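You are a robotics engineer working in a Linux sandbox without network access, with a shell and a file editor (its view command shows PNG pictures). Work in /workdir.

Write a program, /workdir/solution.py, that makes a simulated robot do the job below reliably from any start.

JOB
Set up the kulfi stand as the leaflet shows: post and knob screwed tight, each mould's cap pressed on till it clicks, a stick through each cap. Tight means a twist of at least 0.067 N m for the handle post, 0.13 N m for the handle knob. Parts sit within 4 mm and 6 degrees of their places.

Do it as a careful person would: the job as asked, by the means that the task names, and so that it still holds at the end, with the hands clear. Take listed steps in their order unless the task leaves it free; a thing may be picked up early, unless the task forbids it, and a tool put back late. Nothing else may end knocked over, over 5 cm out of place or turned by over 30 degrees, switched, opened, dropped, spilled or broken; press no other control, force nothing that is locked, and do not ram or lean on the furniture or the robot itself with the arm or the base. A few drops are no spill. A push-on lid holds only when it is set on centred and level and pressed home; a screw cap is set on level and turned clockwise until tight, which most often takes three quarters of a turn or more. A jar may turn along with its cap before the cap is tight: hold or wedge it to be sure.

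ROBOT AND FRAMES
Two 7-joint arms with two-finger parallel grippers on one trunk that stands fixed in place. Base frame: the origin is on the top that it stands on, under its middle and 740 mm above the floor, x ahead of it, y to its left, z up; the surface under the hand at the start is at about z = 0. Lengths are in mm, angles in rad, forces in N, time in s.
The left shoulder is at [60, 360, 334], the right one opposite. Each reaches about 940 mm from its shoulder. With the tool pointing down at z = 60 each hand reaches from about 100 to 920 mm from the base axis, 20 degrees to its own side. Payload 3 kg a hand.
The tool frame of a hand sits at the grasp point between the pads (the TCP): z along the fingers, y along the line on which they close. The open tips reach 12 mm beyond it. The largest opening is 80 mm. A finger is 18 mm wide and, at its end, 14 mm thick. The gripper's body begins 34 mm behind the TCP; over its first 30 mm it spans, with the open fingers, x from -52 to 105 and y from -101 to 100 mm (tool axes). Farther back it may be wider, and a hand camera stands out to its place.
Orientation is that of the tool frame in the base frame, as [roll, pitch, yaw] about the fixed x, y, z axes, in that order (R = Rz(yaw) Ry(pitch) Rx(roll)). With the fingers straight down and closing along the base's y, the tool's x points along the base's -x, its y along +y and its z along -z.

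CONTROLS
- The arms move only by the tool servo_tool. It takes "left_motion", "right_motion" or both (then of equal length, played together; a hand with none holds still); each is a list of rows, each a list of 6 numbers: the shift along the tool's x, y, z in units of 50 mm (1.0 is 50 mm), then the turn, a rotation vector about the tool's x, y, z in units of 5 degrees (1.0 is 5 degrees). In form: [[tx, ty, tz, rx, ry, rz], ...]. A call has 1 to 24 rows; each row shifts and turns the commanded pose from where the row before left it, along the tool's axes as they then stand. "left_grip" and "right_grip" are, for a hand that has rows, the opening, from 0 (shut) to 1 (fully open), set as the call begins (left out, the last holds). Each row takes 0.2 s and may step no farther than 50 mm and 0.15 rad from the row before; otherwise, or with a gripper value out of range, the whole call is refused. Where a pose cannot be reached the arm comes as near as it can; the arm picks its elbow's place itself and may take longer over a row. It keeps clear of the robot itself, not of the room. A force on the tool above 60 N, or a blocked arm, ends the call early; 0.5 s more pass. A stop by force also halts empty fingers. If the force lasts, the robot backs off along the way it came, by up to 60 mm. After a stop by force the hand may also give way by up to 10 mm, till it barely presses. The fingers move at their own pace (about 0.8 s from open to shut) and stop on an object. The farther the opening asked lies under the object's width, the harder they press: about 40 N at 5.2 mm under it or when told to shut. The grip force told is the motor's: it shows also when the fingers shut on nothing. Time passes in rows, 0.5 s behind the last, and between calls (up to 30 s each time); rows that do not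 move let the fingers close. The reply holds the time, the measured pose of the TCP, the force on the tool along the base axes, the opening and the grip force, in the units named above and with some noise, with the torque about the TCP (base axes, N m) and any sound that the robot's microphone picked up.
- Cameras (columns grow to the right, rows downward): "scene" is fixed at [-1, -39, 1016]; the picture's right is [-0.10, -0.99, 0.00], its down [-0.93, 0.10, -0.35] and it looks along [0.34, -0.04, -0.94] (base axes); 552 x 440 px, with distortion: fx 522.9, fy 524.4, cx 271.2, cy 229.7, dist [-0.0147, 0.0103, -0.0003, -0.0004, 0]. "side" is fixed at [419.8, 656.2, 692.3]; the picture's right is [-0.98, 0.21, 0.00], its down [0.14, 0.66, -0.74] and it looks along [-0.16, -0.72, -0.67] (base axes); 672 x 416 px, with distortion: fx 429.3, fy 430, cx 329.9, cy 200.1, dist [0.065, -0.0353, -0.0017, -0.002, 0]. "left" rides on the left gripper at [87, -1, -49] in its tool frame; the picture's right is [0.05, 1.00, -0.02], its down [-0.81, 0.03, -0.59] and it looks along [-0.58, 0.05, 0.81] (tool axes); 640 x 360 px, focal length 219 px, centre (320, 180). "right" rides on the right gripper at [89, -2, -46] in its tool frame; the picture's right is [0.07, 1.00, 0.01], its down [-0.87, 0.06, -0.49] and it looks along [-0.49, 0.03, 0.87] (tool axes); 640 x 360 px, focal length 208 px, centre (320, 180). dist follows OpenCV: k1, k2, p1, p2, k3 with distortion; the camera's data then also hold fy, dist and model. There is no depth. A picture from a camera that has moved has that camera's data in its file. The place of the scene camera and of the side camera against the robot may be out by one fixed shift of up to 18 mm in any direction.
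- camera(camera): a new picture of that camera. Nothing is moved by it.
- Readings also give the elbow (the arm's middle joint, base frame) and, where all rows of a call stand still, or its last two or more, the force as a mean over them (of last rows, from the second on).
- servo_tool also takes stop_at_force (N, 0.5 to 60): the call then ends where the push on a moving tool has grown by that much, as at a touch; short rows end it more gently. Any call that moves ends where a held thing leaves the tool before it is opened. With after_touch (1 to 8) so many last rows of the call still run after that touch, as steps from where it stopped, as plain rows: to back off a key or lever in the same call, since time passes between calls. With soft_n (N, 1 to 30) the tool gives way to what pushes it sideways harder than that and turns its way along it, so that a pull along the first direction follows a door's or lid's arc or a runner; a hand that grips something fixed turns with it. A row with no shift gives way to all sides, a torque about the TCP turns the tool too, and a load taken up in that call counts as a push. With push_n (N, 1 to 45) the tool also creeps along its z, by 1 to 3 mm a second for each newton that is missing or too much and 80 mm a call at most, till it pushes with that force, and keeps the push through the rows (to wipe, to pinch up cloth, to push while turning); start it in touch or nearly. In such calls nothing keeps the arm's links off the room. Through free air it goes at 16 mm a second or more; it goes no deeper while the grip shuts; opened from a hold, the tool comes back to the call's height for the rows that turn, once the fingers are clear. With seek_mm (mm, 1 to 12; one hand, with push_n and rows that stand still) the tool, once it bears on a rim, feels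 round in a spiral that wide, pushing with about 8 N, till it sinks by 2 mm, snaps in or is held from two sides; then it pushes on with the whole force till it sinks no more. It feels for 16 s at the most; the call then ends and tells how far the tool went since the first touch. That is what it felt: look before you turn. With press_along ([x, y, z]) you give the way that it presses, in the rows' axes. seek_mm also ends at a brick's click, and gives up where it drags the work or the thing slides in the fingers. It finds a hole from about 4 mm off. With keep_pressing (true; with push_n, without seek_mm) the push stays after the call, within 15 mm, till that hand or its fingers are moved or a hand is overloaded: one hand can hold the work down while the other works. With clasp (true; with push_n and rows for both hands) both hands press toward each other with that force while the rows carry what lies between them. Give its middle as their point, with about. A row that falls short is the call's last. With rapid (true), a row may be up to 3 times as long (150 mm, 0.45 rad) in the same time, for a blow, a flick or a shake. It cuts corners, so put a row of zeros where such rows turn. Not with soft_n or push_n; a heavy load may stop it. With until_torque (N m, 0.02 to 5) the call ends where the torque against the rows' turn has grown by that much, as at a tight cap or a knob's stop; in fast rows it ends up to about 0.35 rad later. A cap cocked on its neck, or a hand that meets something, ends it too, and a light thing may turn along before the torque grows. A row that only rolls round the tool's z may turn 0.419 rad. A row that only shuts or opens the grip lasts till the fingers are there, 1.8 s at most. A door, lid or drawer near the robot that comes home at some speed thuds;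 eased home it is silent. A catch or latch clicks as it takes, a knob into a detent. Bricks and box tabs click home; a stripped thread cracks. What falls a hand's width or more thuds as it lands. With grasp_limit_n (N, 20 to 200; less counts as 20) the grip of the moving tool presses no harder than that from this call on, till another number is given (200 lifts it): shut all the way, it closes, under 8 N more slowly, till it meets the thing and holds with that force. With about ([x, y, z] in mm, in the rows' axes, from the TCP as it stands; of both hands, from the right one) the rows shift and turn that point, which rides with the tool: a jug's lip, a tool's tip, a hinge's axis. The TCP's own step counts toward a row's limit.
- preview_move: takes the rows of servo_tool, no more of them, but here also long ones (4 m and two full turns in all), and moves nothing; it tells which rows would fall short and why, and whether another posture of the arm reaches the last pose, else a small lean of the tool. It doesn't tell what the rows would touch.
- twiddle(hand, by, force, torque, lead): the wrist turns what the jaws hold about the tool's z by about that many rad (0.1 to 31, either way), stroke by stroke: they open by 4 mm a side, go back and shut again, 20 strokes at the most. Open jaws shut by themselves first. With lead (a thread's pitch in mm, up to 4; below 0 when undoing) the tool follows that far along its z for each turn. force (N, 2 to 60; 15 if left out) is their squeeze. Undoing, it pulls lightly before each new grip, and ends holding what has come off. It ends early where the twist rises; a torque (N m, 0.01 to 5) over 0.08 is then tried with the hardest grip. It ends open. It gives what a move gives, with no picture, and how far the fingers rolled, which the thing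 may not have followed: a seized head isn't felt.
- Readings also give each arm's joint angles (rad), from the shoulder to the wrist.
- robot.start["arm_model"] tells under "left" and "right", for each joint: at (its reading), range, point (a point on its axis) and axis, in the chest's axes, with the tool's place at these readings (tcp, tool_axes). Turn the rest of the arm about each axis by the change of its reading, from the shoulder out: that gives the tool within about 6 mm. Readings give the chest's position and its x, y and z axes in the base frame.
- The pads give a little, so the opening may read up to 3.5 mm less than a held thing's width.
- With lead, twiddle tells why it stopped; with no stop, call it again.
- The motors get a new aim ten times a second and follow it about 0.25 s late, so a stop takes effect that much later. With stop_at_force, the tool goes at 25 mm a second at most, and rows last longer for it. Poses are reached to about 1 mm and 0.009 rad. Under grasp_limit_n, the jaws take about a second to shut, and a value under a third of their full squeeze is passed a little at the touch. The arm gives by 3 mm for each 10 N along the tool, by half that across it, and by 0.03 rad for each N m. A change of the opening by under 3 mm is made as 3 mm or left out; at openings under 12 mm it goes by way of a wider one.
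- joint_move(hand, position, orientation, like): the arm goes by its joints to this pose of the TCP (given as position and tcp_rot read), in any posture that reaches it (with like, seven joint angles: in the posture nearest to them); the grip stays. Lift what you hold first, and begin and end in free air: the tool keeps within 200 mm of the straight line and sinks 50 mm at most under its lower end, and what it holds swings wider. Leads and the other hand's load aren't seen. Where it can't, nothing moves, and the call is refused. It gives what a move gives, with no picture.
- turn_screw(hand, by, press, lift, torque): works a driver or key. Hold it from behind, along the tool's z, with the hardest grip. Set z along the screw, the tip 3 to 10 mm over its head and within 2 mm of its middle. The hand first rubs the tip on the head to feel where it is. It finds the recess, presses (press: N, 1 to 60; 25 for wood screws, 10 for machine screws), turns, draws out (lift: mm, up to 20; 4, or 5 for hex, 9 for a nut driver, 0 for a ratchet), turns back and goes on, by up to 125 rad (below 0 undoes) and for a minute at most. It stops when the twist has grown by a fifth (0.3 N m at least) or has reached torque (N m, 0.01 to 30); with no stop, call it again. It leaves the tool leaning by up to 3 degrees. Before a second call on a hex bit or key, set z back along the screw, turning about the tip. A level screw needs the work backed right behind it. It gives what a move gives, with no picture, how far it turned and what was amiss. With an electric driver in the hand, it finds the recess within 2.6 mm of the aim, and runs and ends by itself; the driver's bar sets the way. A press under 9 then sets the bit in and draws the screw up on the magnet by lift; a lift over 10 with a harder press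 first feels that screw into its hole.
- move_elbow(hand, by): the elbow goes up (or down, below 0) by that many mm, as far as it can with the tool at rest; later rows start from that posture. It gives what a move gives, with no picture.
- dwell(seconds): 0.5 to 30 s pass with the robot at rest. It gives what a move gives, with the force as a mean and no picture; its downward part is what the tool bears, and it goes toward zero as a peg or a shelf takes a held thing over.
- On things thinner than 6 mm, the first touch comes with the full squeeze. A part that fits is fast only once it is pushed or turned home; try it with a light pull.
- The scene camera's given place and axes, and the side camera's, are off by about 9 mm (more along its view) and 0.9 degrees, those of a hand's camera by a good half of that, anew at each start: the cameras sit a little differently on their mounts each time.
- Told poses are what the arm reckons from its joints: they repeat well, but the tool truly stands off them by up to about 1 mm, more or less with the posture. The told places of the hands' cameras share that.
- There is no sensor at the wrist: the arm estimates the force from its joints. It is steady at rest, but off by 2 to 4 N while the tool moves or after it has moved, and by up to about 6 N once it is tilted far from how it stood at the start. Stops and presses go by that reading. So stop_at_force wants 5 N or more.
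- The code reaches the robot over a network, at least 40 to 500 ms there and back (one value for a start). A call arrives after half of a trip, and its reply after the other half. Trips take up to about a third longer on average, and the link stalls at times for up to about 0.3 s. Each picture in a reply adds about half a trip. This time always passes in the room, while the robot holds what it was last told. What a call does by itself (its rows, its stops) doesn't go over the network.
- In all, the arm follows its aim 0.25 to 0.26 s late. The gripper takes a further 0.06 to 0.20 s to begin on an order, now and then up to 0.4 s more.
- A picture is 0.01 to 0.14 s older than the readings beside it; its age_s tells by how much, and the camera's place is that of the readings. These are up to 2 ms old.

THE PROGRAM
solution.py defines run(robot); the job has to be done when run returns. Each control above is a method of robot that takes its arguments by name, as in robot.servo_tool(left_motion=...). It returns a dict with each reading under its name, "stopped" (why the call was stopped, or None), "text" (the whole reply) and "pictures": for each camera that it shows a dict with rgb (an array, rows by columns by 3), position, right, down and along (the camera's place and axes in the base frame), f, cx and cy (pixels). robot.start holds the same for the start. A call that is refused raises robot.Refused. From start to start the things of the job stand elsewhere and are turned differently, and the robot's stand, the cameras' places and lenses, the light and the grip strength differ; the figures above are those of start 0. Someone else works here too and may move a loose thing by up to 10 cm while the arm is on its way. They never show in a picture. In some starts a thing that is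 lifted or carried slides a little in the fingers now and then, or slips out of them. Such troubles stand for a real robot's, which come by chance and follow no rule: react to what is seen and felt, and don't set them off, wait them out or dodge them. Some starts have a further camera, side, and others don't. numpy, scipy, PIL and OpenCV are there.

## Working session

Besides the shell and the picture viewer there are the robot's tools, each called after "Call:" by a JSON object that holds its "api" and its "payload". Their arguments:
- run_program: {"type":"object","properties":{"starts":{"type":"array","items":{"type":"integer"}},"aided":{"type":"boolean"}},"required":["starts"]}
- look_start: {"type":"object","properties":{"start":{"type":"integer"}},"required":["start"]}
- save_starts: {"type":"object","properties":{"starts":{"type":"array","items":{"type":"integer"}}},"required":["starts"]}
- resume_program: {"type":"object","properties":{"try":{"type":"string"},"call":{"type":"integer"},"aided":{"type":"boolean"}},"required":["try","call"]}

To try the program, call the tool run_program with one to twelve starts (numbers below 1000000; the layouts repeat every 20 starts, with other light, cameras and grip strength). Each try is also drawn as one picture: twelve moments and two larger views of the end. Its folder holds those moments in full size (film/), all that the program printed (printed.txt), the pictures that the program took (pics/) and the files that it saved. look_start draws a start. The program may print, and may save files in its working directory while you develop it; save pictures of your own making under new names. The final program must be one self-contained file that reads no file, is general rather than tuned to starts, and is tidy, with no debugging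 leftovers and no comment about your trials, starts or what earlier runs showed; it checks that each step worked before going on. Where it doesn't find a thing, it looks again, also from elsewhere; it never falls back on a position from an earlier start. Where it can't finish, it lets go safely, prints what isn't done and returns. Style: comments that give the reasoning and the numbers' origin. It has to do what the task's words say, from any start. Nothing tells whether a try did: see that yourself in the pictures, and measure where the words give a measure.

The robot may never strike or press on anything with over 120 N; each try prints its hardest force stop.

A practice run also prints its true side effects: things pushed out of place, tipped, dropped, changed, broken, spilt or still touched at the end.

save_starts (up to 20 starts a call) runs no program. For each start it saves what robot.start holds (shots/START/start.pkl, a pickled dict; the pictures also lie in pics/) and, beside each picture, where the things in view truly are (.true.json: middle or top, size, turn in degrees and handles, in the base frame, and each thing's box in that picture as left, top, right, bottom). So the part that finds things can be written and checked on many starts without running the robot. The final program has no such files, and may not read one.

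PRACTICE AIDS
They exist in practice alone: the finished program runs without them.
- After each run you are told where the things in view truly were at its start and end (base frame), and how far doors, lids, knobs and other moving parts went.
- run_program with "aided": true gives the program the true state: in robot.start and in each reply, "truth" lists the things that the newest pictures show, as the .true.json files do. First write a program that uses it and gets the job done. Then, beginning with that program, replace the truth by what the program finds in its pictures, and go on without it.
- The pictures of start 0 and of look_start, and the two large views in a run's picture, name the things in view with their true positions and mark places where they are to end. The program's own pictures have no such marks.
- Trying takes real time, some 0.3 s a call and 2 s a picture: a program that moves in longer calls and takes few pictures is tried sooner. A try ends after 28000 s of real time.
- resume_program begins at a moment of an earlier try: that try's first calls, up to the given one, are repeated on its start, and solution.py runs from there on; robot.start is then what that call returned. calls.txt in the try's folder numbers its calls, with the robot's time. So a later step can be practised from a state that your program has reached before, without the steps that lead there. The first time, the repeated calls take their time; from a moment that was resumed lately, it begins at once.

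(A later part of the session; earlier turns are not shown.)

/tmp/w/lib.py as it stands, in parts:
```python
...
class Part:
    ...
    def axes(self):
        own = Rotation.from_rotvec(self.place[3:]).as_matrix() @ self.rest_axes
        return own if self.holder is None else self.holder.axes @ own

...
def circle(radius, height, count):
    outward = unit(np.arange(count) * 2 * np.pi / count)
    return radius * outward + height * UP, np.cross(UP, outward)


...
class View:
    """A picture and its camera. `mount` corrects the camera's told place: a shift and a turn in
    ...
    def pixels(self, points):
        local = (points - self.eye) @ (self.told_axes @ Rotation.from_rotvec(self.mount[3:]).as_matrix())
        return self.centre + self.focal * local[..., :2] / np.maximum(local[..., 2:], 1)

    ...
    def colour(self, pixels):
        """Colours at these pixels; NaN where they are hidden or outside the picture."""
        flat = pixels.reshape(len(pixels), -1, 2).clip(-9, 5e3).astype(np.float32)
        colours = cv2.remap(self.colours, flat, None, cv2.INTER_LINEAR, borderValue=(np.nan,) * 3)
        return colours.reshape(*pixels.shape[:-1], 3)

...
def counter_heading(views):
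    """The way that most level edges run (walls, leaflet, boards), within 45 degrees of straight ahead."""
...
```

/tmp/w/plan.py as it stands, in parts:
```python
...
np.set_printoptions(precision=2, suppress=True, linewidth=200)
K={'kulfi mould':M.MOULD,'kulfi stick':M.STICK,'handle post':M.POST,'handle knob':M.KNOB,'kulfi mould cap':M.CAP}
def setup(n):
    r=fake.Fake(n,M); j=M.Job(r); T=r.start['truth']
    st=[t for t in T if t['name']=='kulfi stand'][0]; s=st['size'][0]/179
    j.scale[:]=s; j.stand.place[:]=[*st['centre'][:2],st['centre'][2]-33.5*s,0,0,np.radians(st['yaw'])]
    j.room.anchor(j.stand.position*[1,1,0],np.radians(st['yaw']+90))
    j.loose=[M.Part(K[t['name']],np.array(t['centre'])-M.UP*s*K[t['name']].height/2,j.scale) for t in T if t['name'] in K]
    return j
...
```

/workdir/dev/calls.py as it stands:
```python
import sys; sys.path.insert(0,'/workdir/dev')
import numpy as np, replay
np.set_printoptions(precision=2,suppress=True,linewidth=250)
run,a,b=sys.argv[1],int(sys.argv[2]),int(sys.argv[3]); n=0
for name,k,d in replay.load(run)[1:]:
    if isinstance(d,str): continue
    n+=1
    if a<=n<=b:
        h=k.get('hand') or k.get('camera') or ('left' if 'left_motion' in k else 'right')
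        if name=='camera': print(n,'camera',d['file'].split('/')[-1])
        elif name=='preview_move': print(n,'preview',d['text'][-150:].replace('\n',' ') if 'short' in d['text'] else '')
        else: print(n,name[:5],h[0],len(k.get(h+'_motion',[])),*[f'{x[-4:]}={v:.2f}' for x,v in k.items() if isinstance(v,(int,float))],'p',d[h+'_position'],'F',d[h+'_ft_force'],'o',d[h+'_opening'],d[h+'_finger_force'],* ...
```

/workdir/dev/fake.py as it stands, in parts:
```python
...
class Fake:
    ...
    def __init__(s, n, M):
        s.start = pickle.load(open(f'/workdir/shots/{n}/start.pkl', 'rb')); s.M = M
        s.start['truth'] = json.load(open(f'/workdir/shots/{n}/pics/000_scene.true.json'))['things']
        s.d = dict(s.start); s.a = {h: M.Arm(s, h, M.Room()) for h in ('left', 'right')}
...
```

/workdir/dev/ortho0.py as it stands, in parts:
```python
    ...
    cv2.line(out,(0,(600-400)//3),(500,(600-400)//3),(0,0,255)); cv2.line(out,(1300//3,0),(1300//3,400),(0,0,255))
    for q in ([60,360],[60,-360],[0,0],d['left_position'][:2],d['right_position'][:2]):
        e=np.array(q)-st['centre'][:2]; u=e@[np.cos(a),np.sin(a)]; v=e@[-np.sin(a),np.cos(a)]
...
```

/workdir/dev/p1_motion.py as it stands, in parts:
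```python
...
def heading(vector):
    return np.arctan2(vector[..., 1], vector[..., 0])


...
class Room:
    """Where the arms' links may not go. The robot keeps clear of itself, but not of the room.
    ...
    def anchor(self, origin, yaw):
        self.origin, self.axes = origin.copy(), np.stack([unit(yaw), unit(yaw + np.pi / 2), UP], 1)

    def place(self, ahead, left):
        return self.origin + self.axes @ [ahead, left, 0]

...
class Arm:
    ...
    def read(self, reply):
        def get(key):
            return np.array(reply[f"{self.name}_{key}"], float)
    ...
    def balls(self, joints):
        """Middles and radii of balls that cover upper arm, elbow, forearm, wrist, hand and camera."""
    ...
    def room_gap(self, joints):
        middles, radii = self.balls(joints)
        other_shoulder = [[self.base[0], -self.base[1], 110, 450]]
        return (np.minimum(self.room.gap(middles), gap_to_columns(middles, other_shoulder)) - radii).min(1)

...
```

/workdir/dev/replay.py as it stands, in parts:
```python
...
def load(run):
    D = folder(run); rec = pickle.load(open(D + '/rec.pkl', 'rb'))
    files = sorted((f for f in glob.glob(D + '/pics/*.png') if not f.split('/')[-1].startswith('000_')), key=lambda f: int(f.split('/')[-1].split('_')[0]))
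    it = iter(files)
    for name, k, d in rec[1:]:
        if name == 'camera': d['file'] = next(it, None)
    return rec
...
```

View /workdir/runs/032_start53/film.png

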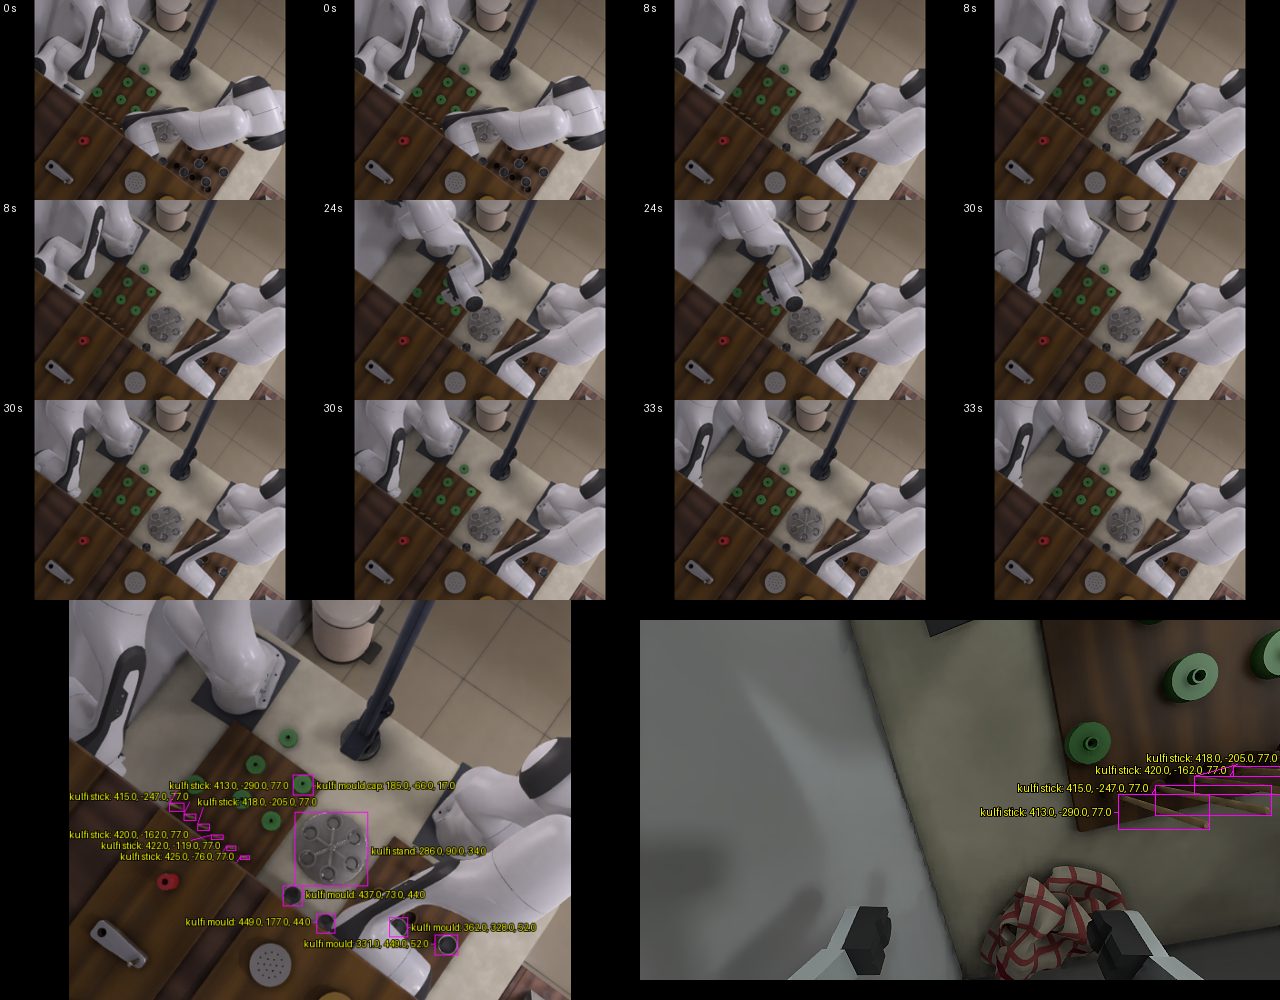

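```bash
cd /workdir; dev/tr 032_start4; dev/tr 032_start5[02]; dev/tr 032_start66; ls runs/032_start53/pics; python3 - <<'E'
import sys; sys.path.insert(0,'/workdir/dev')
import replay,cv2,numpy as np
ims=[replay.load(f'032_start{n}')[0][2]['pictures']['scene']['rgb'][...,::-1] for n in (53,45)]
cv2.imwrite('/workdir/v/a.png',np.hstack(ims))
E
```

```text
== 032_start40 [1229 1641s] END real 1547 cpu 110 pics 212
[133 175s] !! TROUBLE the stand has been moved in bring/check
[248 355s] robot says no left [98.65 233.34 18.74 -1.19 0.8] row 11,12,13 (row 11: the arm would meet the robot's body; short by 10.0 mm and 0.0 rad; no clear posture rea
[249 355s] robot says no left [98.65 233.34 18.74 -1.45 0.8] row 12,13,14 (row 12: the arm would meet the robot's body; short by 10.0 mm and 0.0 rad; no clear posture rea
[418 627s] !! TROUBLE the stand has been moved in bring/check
[701 984s] !! TROUBLE the right arm fell short in take/move/_checked_play/play
[715 1002s] robot says no right [167.77 -275.64 16.85 0.14 0.8] row 10,11,12 (row 10: the arm would meet the robot's body; short by 10.0 mm and 0.0 rad; no clear posture 
[716 1002s] robot says no right [167.77 -275.64 16.85 0.36 0.8] row 10,11,12 (row 10: the arm would meet the robot's body; short by 9.0 mm and 0.0 rad; no clear posture r
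[725 1013s] joints off right [168.06 -275.34 39.04 0.58 0.8] [0.53 0.18 0.08 2.95 0.02 0.81 0.02] [0.12 0.2 0.44 2.95 -0.11 0.81 0.12]
== 032_start41 [748 1162s] END real 1027 cpu 88 pics 131
[740 1148s] joints off right [391.94 -453.22 40.27 2.95 0.2] [-0.02 0.31 -0.39 2.91 -0.56 -0.3 -2.79] [-0.6 0.3 0.41 2.93 0.4 -0.29 -3.57]
[744 1152s] joints off right [391.72 -453.3 40.11 2.95 0.2] [-0.6 0.3 0.4 2.93 0.4 -0.29 -3.57] [-0.54 0.29 0.31 2.93 0.27 -0.28 -3.48]
[748 1162s] joints off right [400.83 -455.4 191.98 2.96 0.2] [-0.43 -0.41 0.21 2.97 0.24 0.38 -3.4] [1.19 0.25 -1.65 2.47 -2.57 -0.57 -0.73]
[748 1162s] REFUSED joint_move it found no way there; nothing moved
[748 1162s] > turn_stand right cap
[748 1162s] REFUSED joint_move it found no way there; nothing moved
[748 1162s] !! TROUBLE the right arm has no way there in over_handle/use/park/reach_any
[748 1162s] !! TROUBLE the right arm has no safe way there in recover/relax/move/_checked_play/play
== 032_start42 [1173 1881s] END real 1716 cpu 108 pics 203
[186 334s] joints off left [286.06 14.79 121.98 -4.12 0.] [0.03 0.06 0.93 2.69 -0.12 0.42 -3.04] [-0.23 0.07 1.19 2.68 -0.16 0.43 -3.02]
[269 465s] joints off left [285.53 14.38 154.38 -4.12 0.] [1.24 -0.06 -0.25 2.69 -0.03 0.52 -3.11] [1.12 -0.07 -0.13 2.68 -0.03 0.53 -3.1]
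[294 523s] joints off left [285.53 14.38 160.38 0.58 0.] [0.43 -0.09 0.58 2.68 0.1 0.54 1.5] [0.56 -0.09 0.45 2.69 0.07 0.53 1.53]
== 032_start43 [737 1168s] END real 1049 cpu 82 pics 118
[30 47s] !! TROUBLE the pictures of the stand don't agree in calibrate
[287 456s] joints off left [286.83 -261.48 203.93 -1.22 0.55] [1.21 0.93 0.02 0.93 -0.01 1.83 0.01] [1.12 0.94 0.2 0.92 -0.14 1.84 0.06]
[288 456s] !! TROUBLE the stand has been moved in bring/check
[289 458s] REFUSED joint_move it found no way there; nothing moved
[289 458s] REFUSED joint_move it found no way there; nothing moved
[301 476s] joints off left [285.2 -160.3 158.7 -1.41 0.8] [1.15 0.78 0.09 1.35 -0.19 1.81 -0.13] [0.66 0.98 0.85 1.32 -0.63 1.95 0.16]
[470 790s] joints off left [346.94 244.5 243. -0.38 0.] [0.6 -0.66 -0.25 2.92 -0.2 0.88 0.15] [0.49 -0.65 -0.13 2.92 -0.1 0.87 0.07]
[568 922s] robot says no left [260.43 -221.65 90.57 -1.24 0.45] row 8 (row 8: the arm would meet the other arm; short by 22.0 mm and 0.035 rad; another posture of the arm
[569 922s] robot says no left [260.43 -221.65 90.57 -0.98 0.45] row 8 (row 8: the arm would meet the other arm; short by 7.0 mm and 0.0 rad; another posture of the arm re
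[600 963s] robot says no left [220.77 -170.24 90.57 -2.06 0.3] row 12,13,14,15,16 (row 12: the arm would meet the other arm; short by 35.0 mm and 0.0 rad; no clear postur
[601 963s] robot says no left [220.77 -170.24 90.57 -2.32 0.3] row 12,13,14,15,16 (row 12: the arm would meet the other arm; short by 37.0 mm and 0.0 rad; no clear postur
[602 963s] robot says no left [260.92 -221.44 90.57 -2.81 0.3] row 13,14,15,16,17,18 (row 13: the arm would meet the other arm; short by 6.0 mm and 0.017 rad; no clear po
== 032_start44 [878 1177s] END real 1113 cpu 95 pics 156
[222 321s] robot says no left [167.23 301.14 26.41 -0.33 0.9] row 14,15 (row 14: the arm would meet the robot's body; short by 10.0 mm and 0.0 rad; no clear posture reach
[238 340s] !! TROUBLE the stand is not to be seen in track_stand
[580 822s] REFUSED joint_move it found no way there; nothing moved
[581 822s] REFUSED joint_move it found no way there; nothing moved
[711 987s] !! TROUBLE the stand is not to be seen in track_stand
== 032_start45 [112 180s] END real 154 cpu 23 pics 32
[62 104s] !! TROUBLE the pictures of the stand don't agree in calibrate
[85 137s] !! TROUBLE the pictures of the stand don't agree in calibrate
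== 032_start48 [1301 1934s] END real 1774 cpu 125 pics 223
[267 443s] joints off right [29.3 113.66 219.09 1.64 0.3] [1.26 0.1 0.38 2.21 -0.04 1.13 0.03] [1.11 0.11 0.53 2.21 -0.06 1.13 0.04]
[268 443s] REFUSED joint_move it found no way there; nothing moved
[470 784s] robot says no left [248.72 -132.93 219.09 -1.21 0.3] row 3,4,5,6,7,8,9,10,11,12,13,14 (row 3: the arm would meet the other arm; short by 6.0 mm and 0.122 rad; 
[471 784s] robot says no left [194.1 -131.04 219.09 -2.01 0.3] row 3,4,5,6,7,8 (row 3: the arm would meet the other arm; short by 7.0 mm and 0.105 rad; another posture of
[475 786s] robot says no left [267.17 -221.65 203.93 -1.23 0.55] row 4,11 (row 4: the arm would meet the other arm; short by 2.0 mm and 0.052 rad; another posture of the 
[476 786s] robot says no left [296.14 -195.09 203.93 -0.43 0.55] row 5,6,7,8,9,10,11,12,13,14,15,16,17,18,19,20,21 (row 5: the arm would meet the other arm; short by 2.0 
[486 807s] joints off left [331.59 -176.58 203.93 -1.1 0.55] [1.08 0.65 0.03 1.41 -0.01 1.63 0.01] [0.98 0.66 0.16 1.41 -0.08 1.63 0.05]
[544 883s] joints off left [195.44 -154.01 146.68 -1.44 0.46] [1.24 0.45 0.1 1.9 -0.09 1.25 -0.06] [0.82 0.53 0.56 1.89 -0.31 1.29 0.1]
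[552 896s] REFUSED joint_move it found no way there; nothing moved
[757 1176s] > push_cap right [243.53 -56.79 94.06 0.64 0.22]
[861 1321s] > push_cap right [191.62 -89.84 96.41 1.64 0.31]
[919 1402s] > push_cap right [300.71 -83.7 96.53 1.64 0.33]
== 032_start49 [1445 1807s] END real 1671 cpu 145 pics 260
[65 95s] !! TROUBLE the pictures of the stand don't agree in calibrate
[279 391s] !! TROUBLE stopped in row 1 (left hand): the force on the tool passed its limit at 60 N (the readings are from after the stop); the commanded pose is now the m
[804 1067s] !! TROUBLE the right hand can't look there in survey
[819 1088s] !! TROUBLE stopped in row 9 (right hand): the arm was blocked; the commanded pose is now the measured one in survey/look_round/look/reach_any/travel/_checked_
[857 1137s] REFUSED joint_move it found no way there; nothing moved
[881 1167s] joints off right [168.6 -262.14 21.62 0.78 0.7] [0.58 0.22 0.13 2.97 -0.11 0.65 0.05] [2.21 0.67 -1.03 2.9 0.94 0.98 -0.69]
[884 1171s] REFUSED joint_move it found no way there; nothing moved
[917 1218s] robot says no left [422.78 -266.96 203.93 0.48 0.55] row 2,3,4,5,6 (row 2: the arm would meet the other arm; short by 10.0 mm and 0.052 rad; no clear posture 
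[918 1218s] robot says no left [355.62 -326.91 219.09 -1.9 0.3] row 9,10,11,12,13,14 (row 9: the arm would meet the other arm; short by 1.0 mm and 0.07 rad; another postu
[919 1218s] robot says no left [440.24 -257.78 219.09 0.48 0.3] row 2,3,4,5 (row 2: the arm would meet the other arm; short by 14.0 mm and 0.035 rad; no clear posture rea
[920 1218s] robot says no left [414.37 -283.58 219.09 -0.34 0.3] row 3,4,5,6,7 (row 3: the arm would meet the other arm; short by 16.0 mm and 0.122 rad; no clear posture 
[921 1218s] robot says no left [426.66 -244.22 203.93 -0.28 0.55] row 2,3,4,5,6,7,8 (row 2: the arm would meet the other arm; short by 4.0 mm and 0.017 rad; no clear post
== 032_start50 [1398 1718s] END real 1662 cpu 126 pics 258
[343 495s] joints off left [320.29 36.59 155.74 0.68 0.] [-0.05 -0.1 0.97 2.68 0.17 0.53 1.45] [-0.23 -0.14 1.16 2.67 0.25 0.54 1.4]
[350 509s] joints off left [320.29 36.59 155.74 0.68 0.] [-0.37 -0.2 1.32 2.67 0.37 0.56 1.3] [-0.52 -0.43 1.51 2.63 0.73 0.67 1.06]
[1312 1616s] !! TROUBLE a stick did not go in in add
[1324 1630s] !! TROUBLE a stick did not go in in add
== 032_start52 [114 160s] END real 156 cpu 23 pics 32
[65 94s] !! TROUBLE the pictures of the stand don't agree in calibrate
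[87 122s] !! TROUBLE the pictures of the stand don't agree in calibrate
== 032_start66 [320 444s] END real 440 cpu 48 pics 58
[66 98s] !! TROUBLE the pictures of the stand don't agree in calibrate
[122 170s] robot says no left [187.84 348.48 59.42 -0.74 1.] row 11 (row 11: the arm would meet the robot's body; short by 17.0 mm and 0.0 rad; no clear posture reaches t
[123 170s] robot says no left [187.84 348.48 59.42 -1.01 1.] row 13 (row 13: the arm would meet the robot's body; short by 28.0 mm and 0.0 rad; no clear posture reaches t
[267 389s] !! TROUBLE the stand is not to be seen in track_stand
[275 396s] !! TROUBLE the stand is not to be seen in track_stand
000_left.json
000_left.png
000_right.json
000_right.png
000_scene.json
000_scene.png
000_side.json
000_side.png
006_right.json
006_right.png
```

View /workdir/v/a.png

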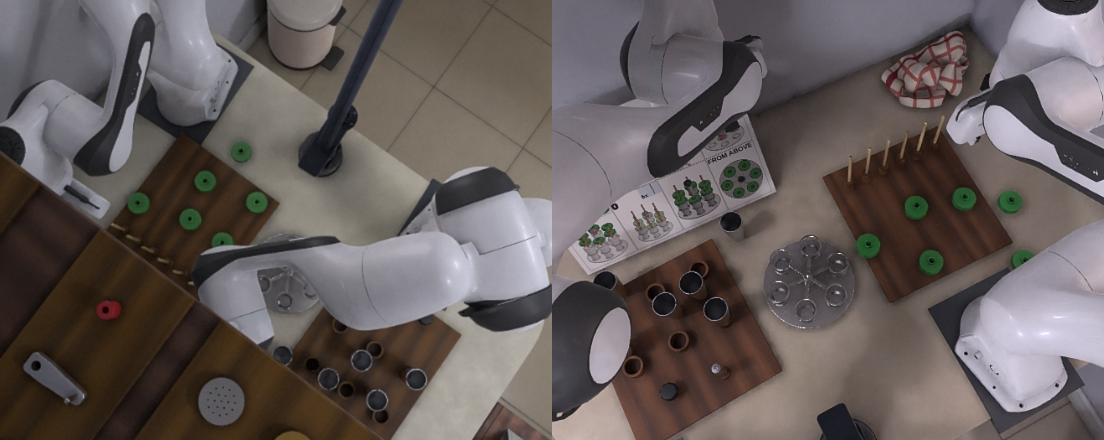

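```bash
cd /workdir; grep -E "^\[(27[0-9]|28[0-3]) " runs/032_start49/log.txt | cut -c1-150; python3 dev/calls.py 032_start49 272 281 q | cut -c1-230; grep -E "find_stand|stopped: .*blocked|can't look" runs/032_start49/log.txt | cut -c1-200;  python3 - <<'E'
import sys; sys.path[:0]=['/workdir/dev','/tmp/w']
from plan import *
import replay
j=setup(9); rec=replay.load('032_start49'); a=j.right; n=0
print(np.degrees(M.heading(j.room.axes[:,0])))
for name,k,d in rec[1:]:
    if isinstance(d,str): continue
    n+=1
    if d.get('stopped') and 'blocked' in d['stopped']:
        a.read(d); c,r=a.balls(a.joints[None]); loc=(c[0]-j.room.origin)@j.room.axes; b=np.argsort(loc[:,1]-r)[:2]
        print(n,a.pose,a.joints,a.room_gap(a.joints[None]),[(i,loc[i].round(),r[i]) for i in b])
E
```

```text
[274 385s]    stopped: stopped in row 20 (left hand): the torque grew by the amount asked; the commanded pose is now the measured one
[274 385s] < mean_twist 1 = -0.100 z 116.6 yaw -2.87 push 1.1
[276 387s] < mean_twist 1 = -0.180 z 119.7 yaw -2.88 push -2.5
[279 391s]    stopped: stopped in row 1 (left hand): the force on the tool passed its limit at 60 N (the readings are from after the 
[279 391s] !! TROUBLE stopped in row 1 (left hand): the force on the tool passed its limit at 60 N (the readings are from after the stop); the command
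[279 391s] > recover
[282 396s] > tighten post
272 servo l 1 grip=0.00 p [266.2, 67.9, 118.1] F [-0.3, 0.3, 0.4] o 15.6 31.0 q [ 0.28 -0.1   0.73  2.86  0.18  0.36  1.45]  
273 servo l 3 p [267.3, 66.3, 118.1] F [-4.2, 6.2, 24.6] o 15.6 30.5 q [ 0.27 -0.1   0.73  2.86  0.17  0.36  1.46]  
274 servo l 24 rque=0.30 p [267.0, 65.8, 116.6] F [-1.4, 0.3, 1.1] o 15.6 30.8 q [ 0.53 -0.07  0.45  2.85  0.1   0.35 -1.99] STOP 
275 servo l 1 p [266.8, 66.4, 116.8] F [-1.4, 0.9, -1.9] o 15.6 30.7 q [ 0.54 -0.08  0.45  2.86  0.1   0.35 -1.99]  
276 servo l 1 grip=0.35 p [267.1, 65.8, 119.7] F [-2.3, 0.6, 0.8] o 27.6 0.1 q [ 0.54 -0.09  0.45  2.85  0.11  0.37 -2.  ]  
277 servo l 1 p [266.7, 67.8, 119.7] F [-2.2, 0.4, 1.1] o 27.6 0.1 q [ 0.54 -0.09  0.44  2.86  0.12  0.36 -2.  ]  
278 servo l 10 p [266.3, 67.9, 120.1] F [0.8, 0.7, 0.9] o 27.6 0.1 q [ 0.2  -0.12  0.81  2.86  0.23  0.38  1.42]  
279 servo l 1 grip=0.00 p [266.0, 68.2, 120.4] F [-1.5, 3.5, 1.9] o 15.1 31.0 q [ 0.2  -0.12  0.81  2.86  0.23  0.38  1.41] STOP 
280 servo l 3 p [266.1, 67.5, 120.4] F [-0.7, 1.4, -0.2] o 15.6 0.1 q [ 0.2  -0.12  0.81  2.85  0.23  0.38  1.41]  
281 servo l 4 p [266.3, 67.6, 184.6] F [-0.9, -0.7, -0.5] o 15.6 0.0 q [ 0.33 -0.38  0.71  2.83  0.41  0.65  1.28]  
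[0 0s] > find_stand
[6 17s] < find_stand = [259.    67.    -5.     0.     0.     0.35] [1.02] err[-7.  -1.  -1.8] room -2
[804 1067s] !! TROUBLE the right hand can't look there in survey
[819 1088s]    stopped: stopped in row 9 (right hand): the arm was blocked; the commanded pose is now the measured one
[1083 1399s] !! TROUBLE the right hand can't look there in survey
[1183 1508s]    stopped: stopped in row 7 (right hand): the arm was blocked (forearm on something outside); the commanded pose is now t
[1233 1568s]    stopped: stopped in row 7 (right hand): the arm was blocked (forearm on something outside); the commanded pose is now t
-7.0
819 [ 325.   -348.2   219.3     0.05    0.3 ] [ 0.35 -0.57 -0.33  2.87 -0.18  1.13  0.15] [-9.21] [(np.int64(3), array([-224., -578.,  632.]), np.int64(56)), (np.int64(2), array([-282., -516.,  560.]), np.int64(58))]
1183 [ 374.9  -295.3   240.6     0.76    0.02] [ 0.45 -0.59 -0.27  2.88 -0.2   0.87 -0.41] [-12.41] [(np.int64(3), array([-214., -581.,  632.]), np.int64(56)), (np.int64(2), array([-279., -530.,  557.]), np.int64(58))]
1233 [ 365.6  -255.3   241.4     0.93   -0.  ] [ 0.53 -0.59 -0.23  2.88 -0.16  0.85 -0.48] [-14.19] [(np.int64(3), array([-203., -583.,  634.]), np.int64(56)), (np.int64(2), array([-272., -541.,  557.]), np.int64(58))]
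```

Call:
{"api": "save_starts", "payload": {"starts": [100,101,102,103,104,105,106,107,108,109,110,111,112,113,114,115,116,117,118,119]}}

```text
shots/100: start.pkl, pics/000_scene.true.json, pics/000_right.true.json, pics/000_left.true.json, pics/000_side.true.json
shots/101: start.pkl, pics/000_scene.true.json, pics/000_right.true.json, pics/000_left.true.json, pics/000_side.true.json
shots/102: start.pkl, pics/000_scene.true.json, pics/000_right.true.json, pics/000_left.true.json, pics/000_side.true.json
shots/103: start.pkl, pics/000_scene.true.json, pics/000_right.true.json, pics/000_left.true.json, pics/000_side.true.json
shots/104: start.pkl, pics/000_scene.true.json, pics/000_right.true.json, pics/000_left.true.json, pics/000_side.true.json
shots/105: start.pkl, pics/000_scene.true.json, pics/000_right.true.json, pics/000_left.true.json, pics/000_side.true.json
shots/106: start.pkl, pics/000_scene.true.json, pics/000_right.true.json, pics/000_left.true.json, pics/000_side.true.json
shots/107: start.pkl, pics/000_scene.true.json, pics/000_right.true.json, pics/000_left.true.json, pics/000_side.true.json
shots/108: start.pkl, pics/000_scene.true.json, pics/000_right.true.json, pics/000_left.true.json, pics/000_side.true.json
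shots/109: start.pkl, pics/000_scene.true.json, pics/000_right.true.json, pics/000_left.true.json, pics/000_side.true.json
shots/110: start.pkl, pics/000_scene.true.json, pics/000_right.true.json, pics/000_left.true.json, pics/000_side.true.json
shots/111: start.pkl, pics/000_scene.true.json, pics/000_right.true.json, pics/000_left.true.json, pics/000_side.true.json
shots/112: start.pkl, pics/000_scene.true.json, pics/000_right.true.json, pics/000_left.true.json, pics/000_side.true.json
shots/113: start.pkl, pics/000_scene.true.json, pics/000_right.true.json, pics/000_left.true.json, pics/000_side.true.json
shots/114: start.pkl, pics/000_scene.true.json, pics/000_right.true.json, pics/000_left.true.json, pics/000_side.true.json
shots/115: start.pkl, pics/000_scene.true.json, pics/000_right.true.json, pics/000_left.true.json, pics/000_side.true.json
shots/116: start.pkl, pics/000_scene.true.json, pics/000_right.true.json, pics/000_left.true.json, pics/000_side.true.json
shots/117: start.pkl, pics/000_scene.true.json, pics/000_right.true.json, pics/000_left.true.json, pics/000_side.true.json
shots/118: start.pkl, pics/000_scene.true.json, pics/000_right.true.json, pics/000_left.true.json, pics/000_side.true.json
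shots/119: start.pkl, pics/000_scene.true.json, pics/000_right.true.json, pics/000_left.true.json, pics/000_side.true.json
```

Call:
{"api": "save_starts", "payload": {"starts": [120,121,122,123,124,125,126,127,128,129,130,131,132,133,134,135,136,137,138,139]}}

```text
shots/120: start.pkl, pics/000_scene.true.json, pics/000_right.true.json, pics/000_left.true.json, pics/000_side.true.json
shots/121: start.pkl, pics/000_scene.true.json, pics/000_right.true.json, pics/000_left.true.json, pics/000_side.true.json
shots/122: start.pkl, pics/000_scene.true.json, pics/000_right.true.json, pics/000_left.true.json, pics/000_side.true.json
shots/123: start.pkl, pics/000_scene.true.json, pics/000_right.true.json, pics/000_left.true.json, pics/000_side.true.json
shots/124: start.pkl, pics/000_scene.true.json, pics/000_right.true.json, pics/000_left.true.json, pics/000_side.true.json
shots/125: start.pkl, pics/000_scene.true.json, pics/000_right.true.json, pics/000_left.true.json, pics/000_side.true.json
shots/126: start.pkl, pics/000_scene.true.json, pics/000_right.true.json, pics/000_left.true.json, pics/000_side.true.json
shots/127: start.pkl, pics/000_scene.true.json, pics/000_right.true.json, pics/000_left.true.json, pics/000_side.true.json
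shots/128: start.pkl, pics/000_scene.true.json, pics/000_right.true.json, pics/000_left.true.json, pics/000_side.true.json
shots/129: start.pkl, pics/000_scene.true.json, pics/000_right.true.json, pics/000_left.true.json, pics/000_side.true.json
shots/130: start.pkl, pics/000_scene.true.json, pics/000_right.true.json, pics/000_left.true.json, pics/000_side.true.json
shots/131: start.pkl, pics/000_scene.true.json, pics/000_right.true.json, pics/000_left.true.json, pics/000_side.true.json
shots/132: start.pkl, pics/000_scene.true.json, pics/000_right.true.json, pics/000_left.true.json, pics/000_side.true.json
shots/133: start.pkl, pics/000_scene.true.json, pics/000_right.true.json, pics/000_left.true.json, pics/000_side.true.json
shots/134: start.pkl, pics/000_scene.true.json, pics/000_right.true.json, pics/000_left.true.json, pics/000_side.true.json
shots/135: start.pkl, pics/000_scene.true.json, pics/000_right.true.json, pics/000_left.true.json, pics/000_side.true.json
shots/136: start.pkl, pics/000_scene.true.json, pics/000_right.true.json, pics/000_left.true.json, pics/000_side.true.json
shots/137: start.pkl, pics/000_scene.true.json, pics/000_right.true.json, pics/000_left.true.json, pics/000_side.true.json
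shots/138: start.pkl, pics/000_scene.true.json, pics/000_right.true.json, pics/000_left.true.json, pics/000_side.true.json
shots/139: start.pkl, pics/000_scene.true.json, pics/000_right.true.json, pics/000_left.true.json, pics/000_side.true.json
```

```bash
cd /tmp/w; cat > t.py <<'E'
from plan import *
import pickle,json,cv2
rows=[];ims=[]
for n in range(100,140):
    S=pickle.load(open(f'/workdir/shots/{n}/start.pkl','rb'))
    T={(t['name'],tuple(np.round(t['centre']))):t for c in ('scene','side','left','right') for t in json.load(open(f'/workdir/shots/{n}/pics/000_{c}.true.json'))['things']}.values()
    st=[t for t in T if t['name']=='kulfi stand'][0]; ys=[t['yaw'] for t in T if t['name']=='kulfi stick']
    yaw=np.radians(max(ys,key=lambda y:sum(abs(y-z)<1 for z in ys))-90); z=st['centre'][2]-33.5*st['size'][0]/179
    R=M.Room(); R.anchor(np.r_[st['centre'][:2],z],yaw)
    est=M.counter_heading([M.View(S['pictures'][c],np.zeros(6)) for c in ('scene','left','right')])
    v=M.View(S['pictures']['right'],np.zeros(6))
    u,w=np.meshgrid(np.arange(-300,420,2.),np.arange(-720,-500,2.)); P=R.origin+np.stack([u,w,0*u],-1)@R.axes.T
    c=v.colour(v.pixels(P)); prof=np.nanmean(c[:,50:280],1); d=np.abs(prof[2:]-prof[:-2]).sum(1); wall=w[1+np.nanargmax(d),0]
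    if n<120: im=np.nan_to_num(c*1.4).clip(0,255).astype(np.uint8)[...,::-1].copy(); cv2.putText(im,str(n),(2,12),0,.4,(0,255,255)); im[47,::6]=(0,0,255); ims.append(im)
    print(n,'yaw',round(np.degrees(yaw)),round(np.degrees(est)),'wall',wall,'scene',np.round(S['pictures']['scene']['position']),'L',np.round(S['left_position']),'R',np.round(S['right_position']))
cv2.imwrite('/workdir/v/a.png',np.vstack([np.hstack(ims[i:i+4]) for i in range(0,20,4)]))
E
python3 t.py 2>&1 | grep -v -i warn | sed 's/  */ /g; s/\. / /g; s/\.\]/]/g'
```

```text
100 yaw 12 2 wall -692.0 scene [-88 -7 862] L [611 -30 269] R [ 380 -554 300]
101 yaw 0 0 wall -642.0 scene [ 46 -4 991] L [ 560 -106 314] R [ 423 -522 240]
102 yaw 4 4 wall -646.0 scene [-103 62 1078] L [534 -83 269] R [ 334 -505 351]
103 yaw -6 -6 wall -640.0 scene [ 83 -11 1046] L [480 -72 262] R [ 367 -422 343]
104 yaw 0 2 wall -642.0 scene [ 26 17 1084] L [554 107 308] R [ 454 -346 251]
105 yaw -1 -1 wall -646.0 scene [ 73 -46 1074] L [586 -50 339] R [ 392 -545 254]
106 yaw 10 10 wall -654.0 scene [ 98 -55 1036] L [531 139 283] R [ 547 -269 242]
107 yaw 4 4 wall -652.0 scene [ 91 -132 1097] L [530 -95 318] R [ 356 -514 245]
108 yaw 14 15 wall -640.0 scene [ 210 -105 1100] L [529 -26 244] R [ 388 -459 296]
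109 yaw -2 -1 wall -644.0 scene [ 2 -58 1060] L [484 -29 311] R [ 408 -409 244]
110 yaw -1 -2 wall -652.0 scene [ 204 -80 1426] L [538 -48 306] R [ 336 -485 302]
111 yaw -6 -3 wall -640.0 scene [ -36 -85 1050] L [484 26 276] R [ 354 -434 316]
112 yaw 11 10 wall -642.0 scene [ 45 32 1046] L [578 -82 308] R [ 352 -466 267]
113 yaw -3 -3 wall -636.0 scene [ -37 -125 1002] L [578 -43 352] R [ 378 -413 283]
114 yaw 8 8 wall -666.0 scene [-87 3 863] L [554 -82 322] R [ 427 -522 269]
115 yaw 31 31 wall -638.0 scene [-230 50 1350] L [552 -95 278] R [ 432 -482 342]
116 yaw 0 0 wall -638.0 scene [ 7 -39 1009] L [551 97 255] R [ 462 -332 253]
117 yaw 3 3 wall -642.0 scene [ 75 -111 1052] L [573 -14 307] R [ 408 -534 313]
118 yaw 8 -1 wall -508.0 scene [ 28 -134 1058] L [562 24 348] R [ 386 -450 351]
119 yaw -3 -4 wall -652.0 scene [ 151 -17 1004] L [598 46 335] R [ 366 -390 290]
120 yaw 12 2 wall -552.0 scene [ 39 -136 1041] L [ 539 -100 318] R [ 398 -525 277]
121 yaw 0 0 wall -640.0 scene [ 72 -202 1017] L [558 -18 270] R [ 387 -549 253]
122 yaw 4 4 wall -646.0 scene [ 64 -263 1092] L [558 -45 259] R [ 408 -500 240]
123 yaw -6 -6 wall -644.0 scene [ 30 -55 1050] L [ 550 -102 333] R [ 444 -496 342]
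124 yaw 0 2 wall -638.0 scene [-115 -152 1060] L [557 57 346] R [ 493 -383 279]
125 yaw -1 -1 wall -646.0 scene [-84 -16 867] L [634 -33 266] R [ 332 -436 342]
126 yaw 10 10 wall -666.0 scene [ 72 -190 990] L [550 161 286] R [ 494 -301 265]
127 yaw 4 4 wall -638.0 scene [ 37 -82 1100] L [582 -16 245] R [ 346 -515 330]
128 yaw 14 14 wall -646.0 scene [-260 261 810] L [485 -16 308] R [ 368 -562 240]
129 yaw -2 -2 wall -640.0 scene [ 120 -143 1031] L [557 -51 348] R [ 343 -402 283]
130 yaw -1 -2 wall -644.0 scene [ 51 -151 1016] L [598 -18 237] R [ 412 -469 250]
131 yaw -6 -4 wall -642.0 scene [ 177 -64 1117] L [558 -42 308] R [ 488 -408 332]
132 yaw 11 10 wall -650.0 scene [ 49 -45 1064] L [565 -78 254] R [ 390 -547 248]
133 yaw -3 -3 wall -636.0 scene [ 97 7 1042] L [556 59 301] R [ 397 -326 286]
134 yaw 8 8 wall -654.0 scene [ -48 -132 1018] L [607 -65 261] R [ 365 -564 242]
135 yaw 31 31 wall -642.0 scene [ 25 -70 1062] L [558 -47 339] R [ 408 -510 315]
136 yaw 0 1 wall -642.0 scene [-37 10 986] L [552 94 328] R [ 365 -319 337]
137 yaw 3 3 wall -640.0 scene [ -8 -191 1022] L [ 539 -103 310] R [ 352 -531 303]
138 yaw 8 -1 wall -710.0 scene [ 3 8 1027] L [528 -7 292] R [ 361 -389 332]
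139 yaw -3 -4 wall -634.0 scene [-83 -5 866] L [632 -12 302] R [ 501 -448 333]
```

View /workdir/v/a.png

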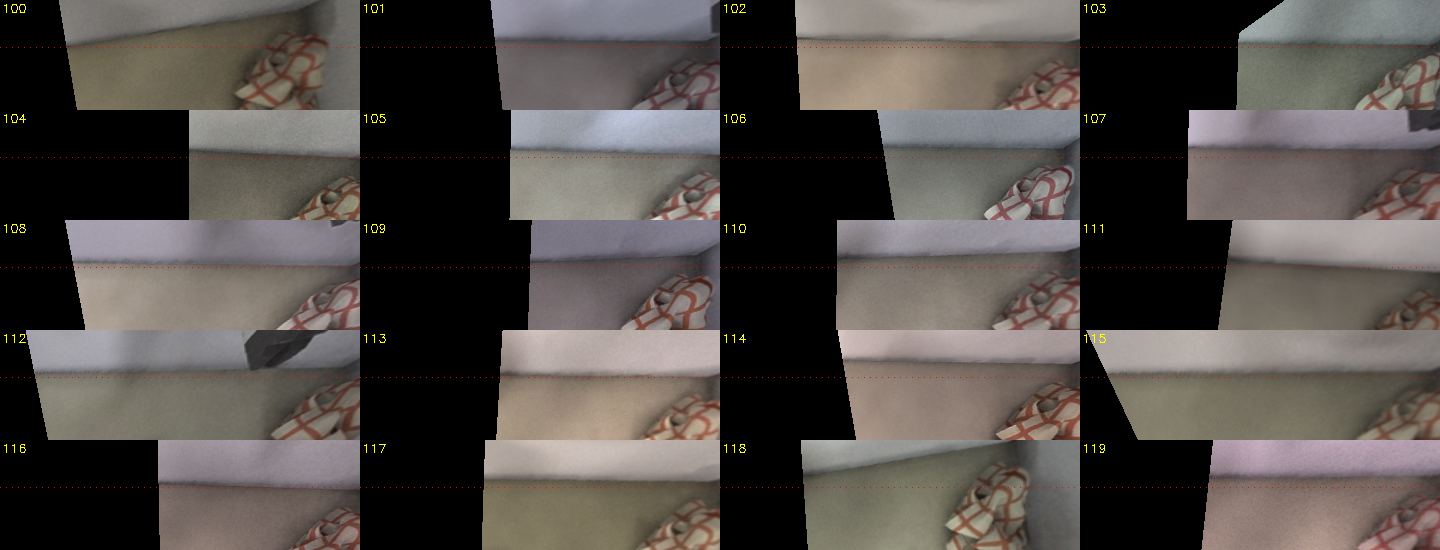

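```bash
cd /tmp/w; cat > t.py <<'E'
from plan import *
import replay,pickle,json,cv2,glob
for run,lay,yaw in (('032_start49',9,-1.7),('032_start53',13,-3)):
  j=setup(lay); j.room.anchor(j.room.origin,np.radians(yaw)); rec=replay.load(run); a=j.right; n=0
  for name,k,d in rec[1:]:
    if isinstance(d,str): continue
    n+=1
    if d.get('stopped') and 'right' in d['stopped'] and ('blocked' in d['stopped'] or 'limit' in d['stopped']):
        a.read(d); c,r=a.balls(a.joints[None]); loc=(c[0]-j.room.origin)@j.room.axes; b=np.argsort(loc[:,1]-r)[:3]
        print(n,a.pose,[(int(i),loc[i].round(),int(r[i])) for i in b])
ims=[]
for n in list(range(100,140))+list(range(0,20)):
    S=pickle.load(open(f'/workdir/shots/{n}/start.pkl','rb'))
    if 'side' not in S['pictures']: continue
    j=setup(n); yaw=M.counter_heading([M.View(S['pictures'][c],np.zeros(6)) for c in ('scene','left','right')]); j.room.anchor(j.room.origin,yaw)
    for c in ('side','scene'):
        v=M.View(S['pictures'][c],np.zeros(6)); p=v.pixels(j.room.place(-240,-640)+M.UP*700)
        if (np.abs(p-v.centre)<v.centre-5).all():
            u,z=np.meshgrid(np.arange(400,-700,-2.5),np.arange(950,0,-2.5)); P=j.room.origin+np.stack([u,0*u-640,z],-1)@j.room.axes.T
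            im=np.nan_to_num(v.colour(v.pixels(P))*1.3).clip(0,255).astype(np.uint8)[...,::-1].copy(); cv2.circle(im,(int(640/2.5),int((950-632)/2.5)),4,(0,0,255)); cv2.putText(im,f'{n} {c} {((v.eye-j.room.origin)@j.room.axes).round()}',(2,370),0,.4,(0,255,255)); ims.append((p[1],im))
print(len(ims)); ims=[i for _,i in sorted(ims,key=lambda x:-x[0])[:3]]
cv2.imwrite('/workdir/v/a.png',np.hstack(ims))
E
python3 t.py 2>&1 | grep -v -i warn
```

```text
819 [ 325.   -348.2   219.3     0.05    0.3 ] [(3, array([-276., -555.,  632.]), 56), (7, array([-193., -495.,  672.]), 60), (2, array([-328., -488.,  560.]), 58)]
1183 [ 374.9  -295.3   240.6     0.76    0.02] [(3, array([-267., -559.,  632.]), 56), (2, array([-327., -502.,  557.]), 58), (7, array([-195., -486.,  673.]), 60)]
1233 [ 365.6  -255.3   241.4     0.93   -0.  ] [(3, array([-256., -562.,  634.]), 56), (2, array([-321., -514.,  557.]), 58), (1, array([-283., -490.,  491.]), 58)]
8 [ 365.5  -385.8   244.7    -0.09    0.37] [(3, array([-248., -571.,  644.]), 56), (5, array([ 104., -541.,  467.]), 56), (7, array([-161., -519.,  687.]), 60)]
11 [ 370.5  -456.7   256.6    -0.32    0.33] [(5, array([  86., -594.,  481.]), 56), (12, array([ 115., -615.,  320.]), 35), (9, array([ 189., -556.,  484.]), 50)]
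2
```

View /workdir/v/a.png

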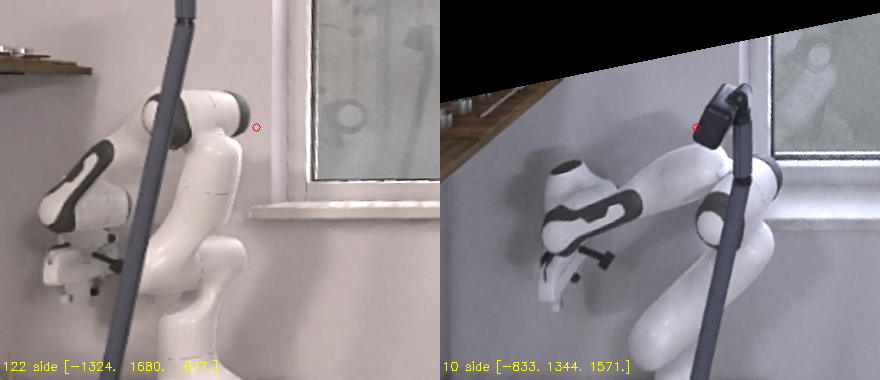

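```bash
cd /workdir; f() { python3 dev/calls.py $1 $2 $3 q | grep -v -E "preview $|camera" | sed 's/F \[[^]]*\]//; s/  */ /g' | cut -c1-150; }; f 032_start41 737 748; echo; tail -42 runs/032_start43/log.txt | grep "^\[" | tail -9 | cut -c1-200;  f 032_start43 727 737; echo; f 032_start49 876 886; echo; f 032_start40 696 702
```

```text
737 joint r 0 p [485.9, -464.7, 203.8] o 79.6 0.0 q [-0.3 0.18 0.06 2.15 -0.01 1.36 0.01] 
739 servo r 24 grip=0.79 p [412.3, -457.4, 193.1] o 63.6 0.0 q [ 0.04 -0.39 -0.41 2.94 -0.57 0.38 -2.43] 
740 servo r 8 grip=0.79 p [391.9, -452.7, 39.6] o 63.6 0.1 q [-0.6 0.3 0.41 2.93 0.4 -0.29 -3.57] 
742 servo r 2 p [391.7, -452.6, 40.5] o 63.6 0.1 q [-0.6 0.3 0.41 2.93 0.4 -0.28 -3.57] 
743 servo r 2 p [391.9, -453.4, 40.4] o 63.6 0.1 q [-0.6 0.3 0.4 2.93 0.4 -0.28 -3.57] 
744 servo r 2 p [391.7, -453.6, 39.5] o 63.6 0.0 q [-0.54 0.29 0.31 2.93 0.27 -0.28 -3.48] 
745 servo r 6 orce=7.00 p [391.2, -453.4, 14.4] o 63.6 0.1 q [-0.46 0.41 0.21 2.9 0.18 -0.36 -3.41] 
746 servo r 1 grip=0.00 p [391.2, -453.6, 14.6] o 50.6 42.2 q [-0.45 0.41 0.2 2.9 0.18 -0.37 -3.41] 
747 servo r 3 p [391.2, -452.7, 40.0] o 50.6 42.4 q [-0.48 0.28 0.22 2.94 0.16 -0.28 -3.38] 
748 servo r 6 p [400.5, -456.0, 191.9] o 50.6 41.8 q [ 1.19 0.25 -1.65 2.47 -2.57 -0.57 -0.73] 

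[737 1168s] REFUSED joint_move it found no way there; nothing moved
[737 1168s] REFUSED joint_move it found no way there; nothing moved
[737 1168s] REFUSED joint_move it found no way there; nothing moved
[737 1168s] REFUSED joint_move it found no way there; nothing moved
[737 1168s] REFUSED joint_move it found no way there; nothing moved
[737 1168s] REFUSED joint_move it found no way there; nothing moved
[737 1168s] !! TROUBLE the right arm has no way there in withdraw/park/reach_any
[737 1168s] Traceback (most recent call last):
[737 1168s] END real 1049 cpu 82 pics 118
728 servo r 24 grip=0.79 p [386.1, -579.0, 197.5] o 62.8 0.0 q [-0.57 -0.27 0.03 2.8 -0.67 0.53 -1.48] 
729 servo r 14 grip=0.79 p [369.8, -564.7, 43.7] o 62.8 0.0 q [-1.14 0.36 0.33 2.54 -2.37 0.04 -1.07] 
731 servo r 2 p [370.1, -563.8, 42.7] o 62.8 0.0 q [-1.13 0.36 0.33 2.54 -2.37 0.04 -1.07] 
732 servo r 2 p [369.7, -564.7, 43.9] o 62.8 0.1 q [-1.14 0.36 0.33 2.54 -2.38 0.04 -1.07] 
733 servo r 2 p [370.6, -565.0, 42.8] o 62.8 0.1 q [-1.14 0.37 0.33 2.53 -2.38 0.04 -1.07] 
734 servo r 6 orce=7.00 p [370.8, -564.8, 17.6] o 62.8 0.1 q [-1.19 0.46 0.38 2.51 -2.44 0.1 -1.03] 
735 servo r 1 grip=0.00 p [369.8, -564.3, 17.6] o 49.9 63.1 q [-1.18 0.46 0.38 2.51 -2.45 0.11 -1.03] 
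736 servo r 3 p [371.5, -564.9, 43.5] o 49.9 62.6 q [-1.13 0.36 0.32 2.54 -2.37 0.04 -1.07] 
737 servo r 6 p [370.9, -564.8, 194.7] o 49.9 62.8 q [ 1.11 0.08 -1.79 2.44 -2.85 -0.43 -0.36] 

876 joint r 0 p [260.1, -273.9, 203.5] o 80.1 0.1 q [ 0.42 -0.47 -0.01 2.87 -0.01 1.29 0.01] 
878 servo r 11 grip=0.74 p [175.1, -256.5, 44.9] o 59.0 0.0 q [ 0.58 0.12 0.15 2.97 -0.06 0.76 0.02] 
880 servo r 2 p [175.0, -255.5, 43.9] o 59.0 0.1 q [ 0.58 0.12 0.16 2.97 -0.07 0.75 0.03] 
881 servo r 6 orce=7.00 p [169.3, -262.0, 21.6] o 59.0 0.1 q [ 2.21 0.67 -1.03 2.9 0.94 0.98 -0.69] 
882 servo r 1 grip=0.00 p [169.4, -262.1, 21.7] o 46.0 31.2 q [ 2.21 0.67 -1.03 2.9 0.95 0.98 -0.69] 
883 servo r 3 p [174.6, -255.4, 44.2] o 46.0 30.4 q [ 2.32 0.62 -1.19 2.91 0.84 1.03 -0.62] 
884 servo r 8 p [226.4, -207.5, 187.0] o 46.0 30.5 q [ 2.71 0.75 -1.87 2.73 0.5 1.51 -0.56] 

696 servo r 11 grip=0.71 p [168.7, -275.4, 40.0] o 57.0 0.0 q [ 0.47 0.17 -0.01 2.97 0.32 0.8 0. ] 
698 servo r 2 p [169.0, -275.3, 38.2] o 57.0 0.0 q [ 0.47 0.18 -0.01 2.96 0.33 0.8 -0.01] 
699 servo r 2 p [168.9, -275.3, 38.3] o 57.0 0.1 q [ 0.47 0.18 -0.01 2.96 0.33 0.8 -0.01] 
700 servo r 2 p [168.9, -275.3, 38.3] o 57.0 0.0 q [ 0.47 0.18 -0.01 2.96 0.33 0.8 -0.01] 
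701 servo r 5 orce=7.00 p [168.9, -275.3, 38.3] o 57.0 0.1 q [ 0.47 0.18 -0.01 2.96 0.33 0.8 -0.01] 
702 servo r 3 p [168.9, -275.3, 38.3] o 57.0 0.1 q [ 0.47 0.18 -0.01 2.96 0.33 0.8 -0.01] 
```

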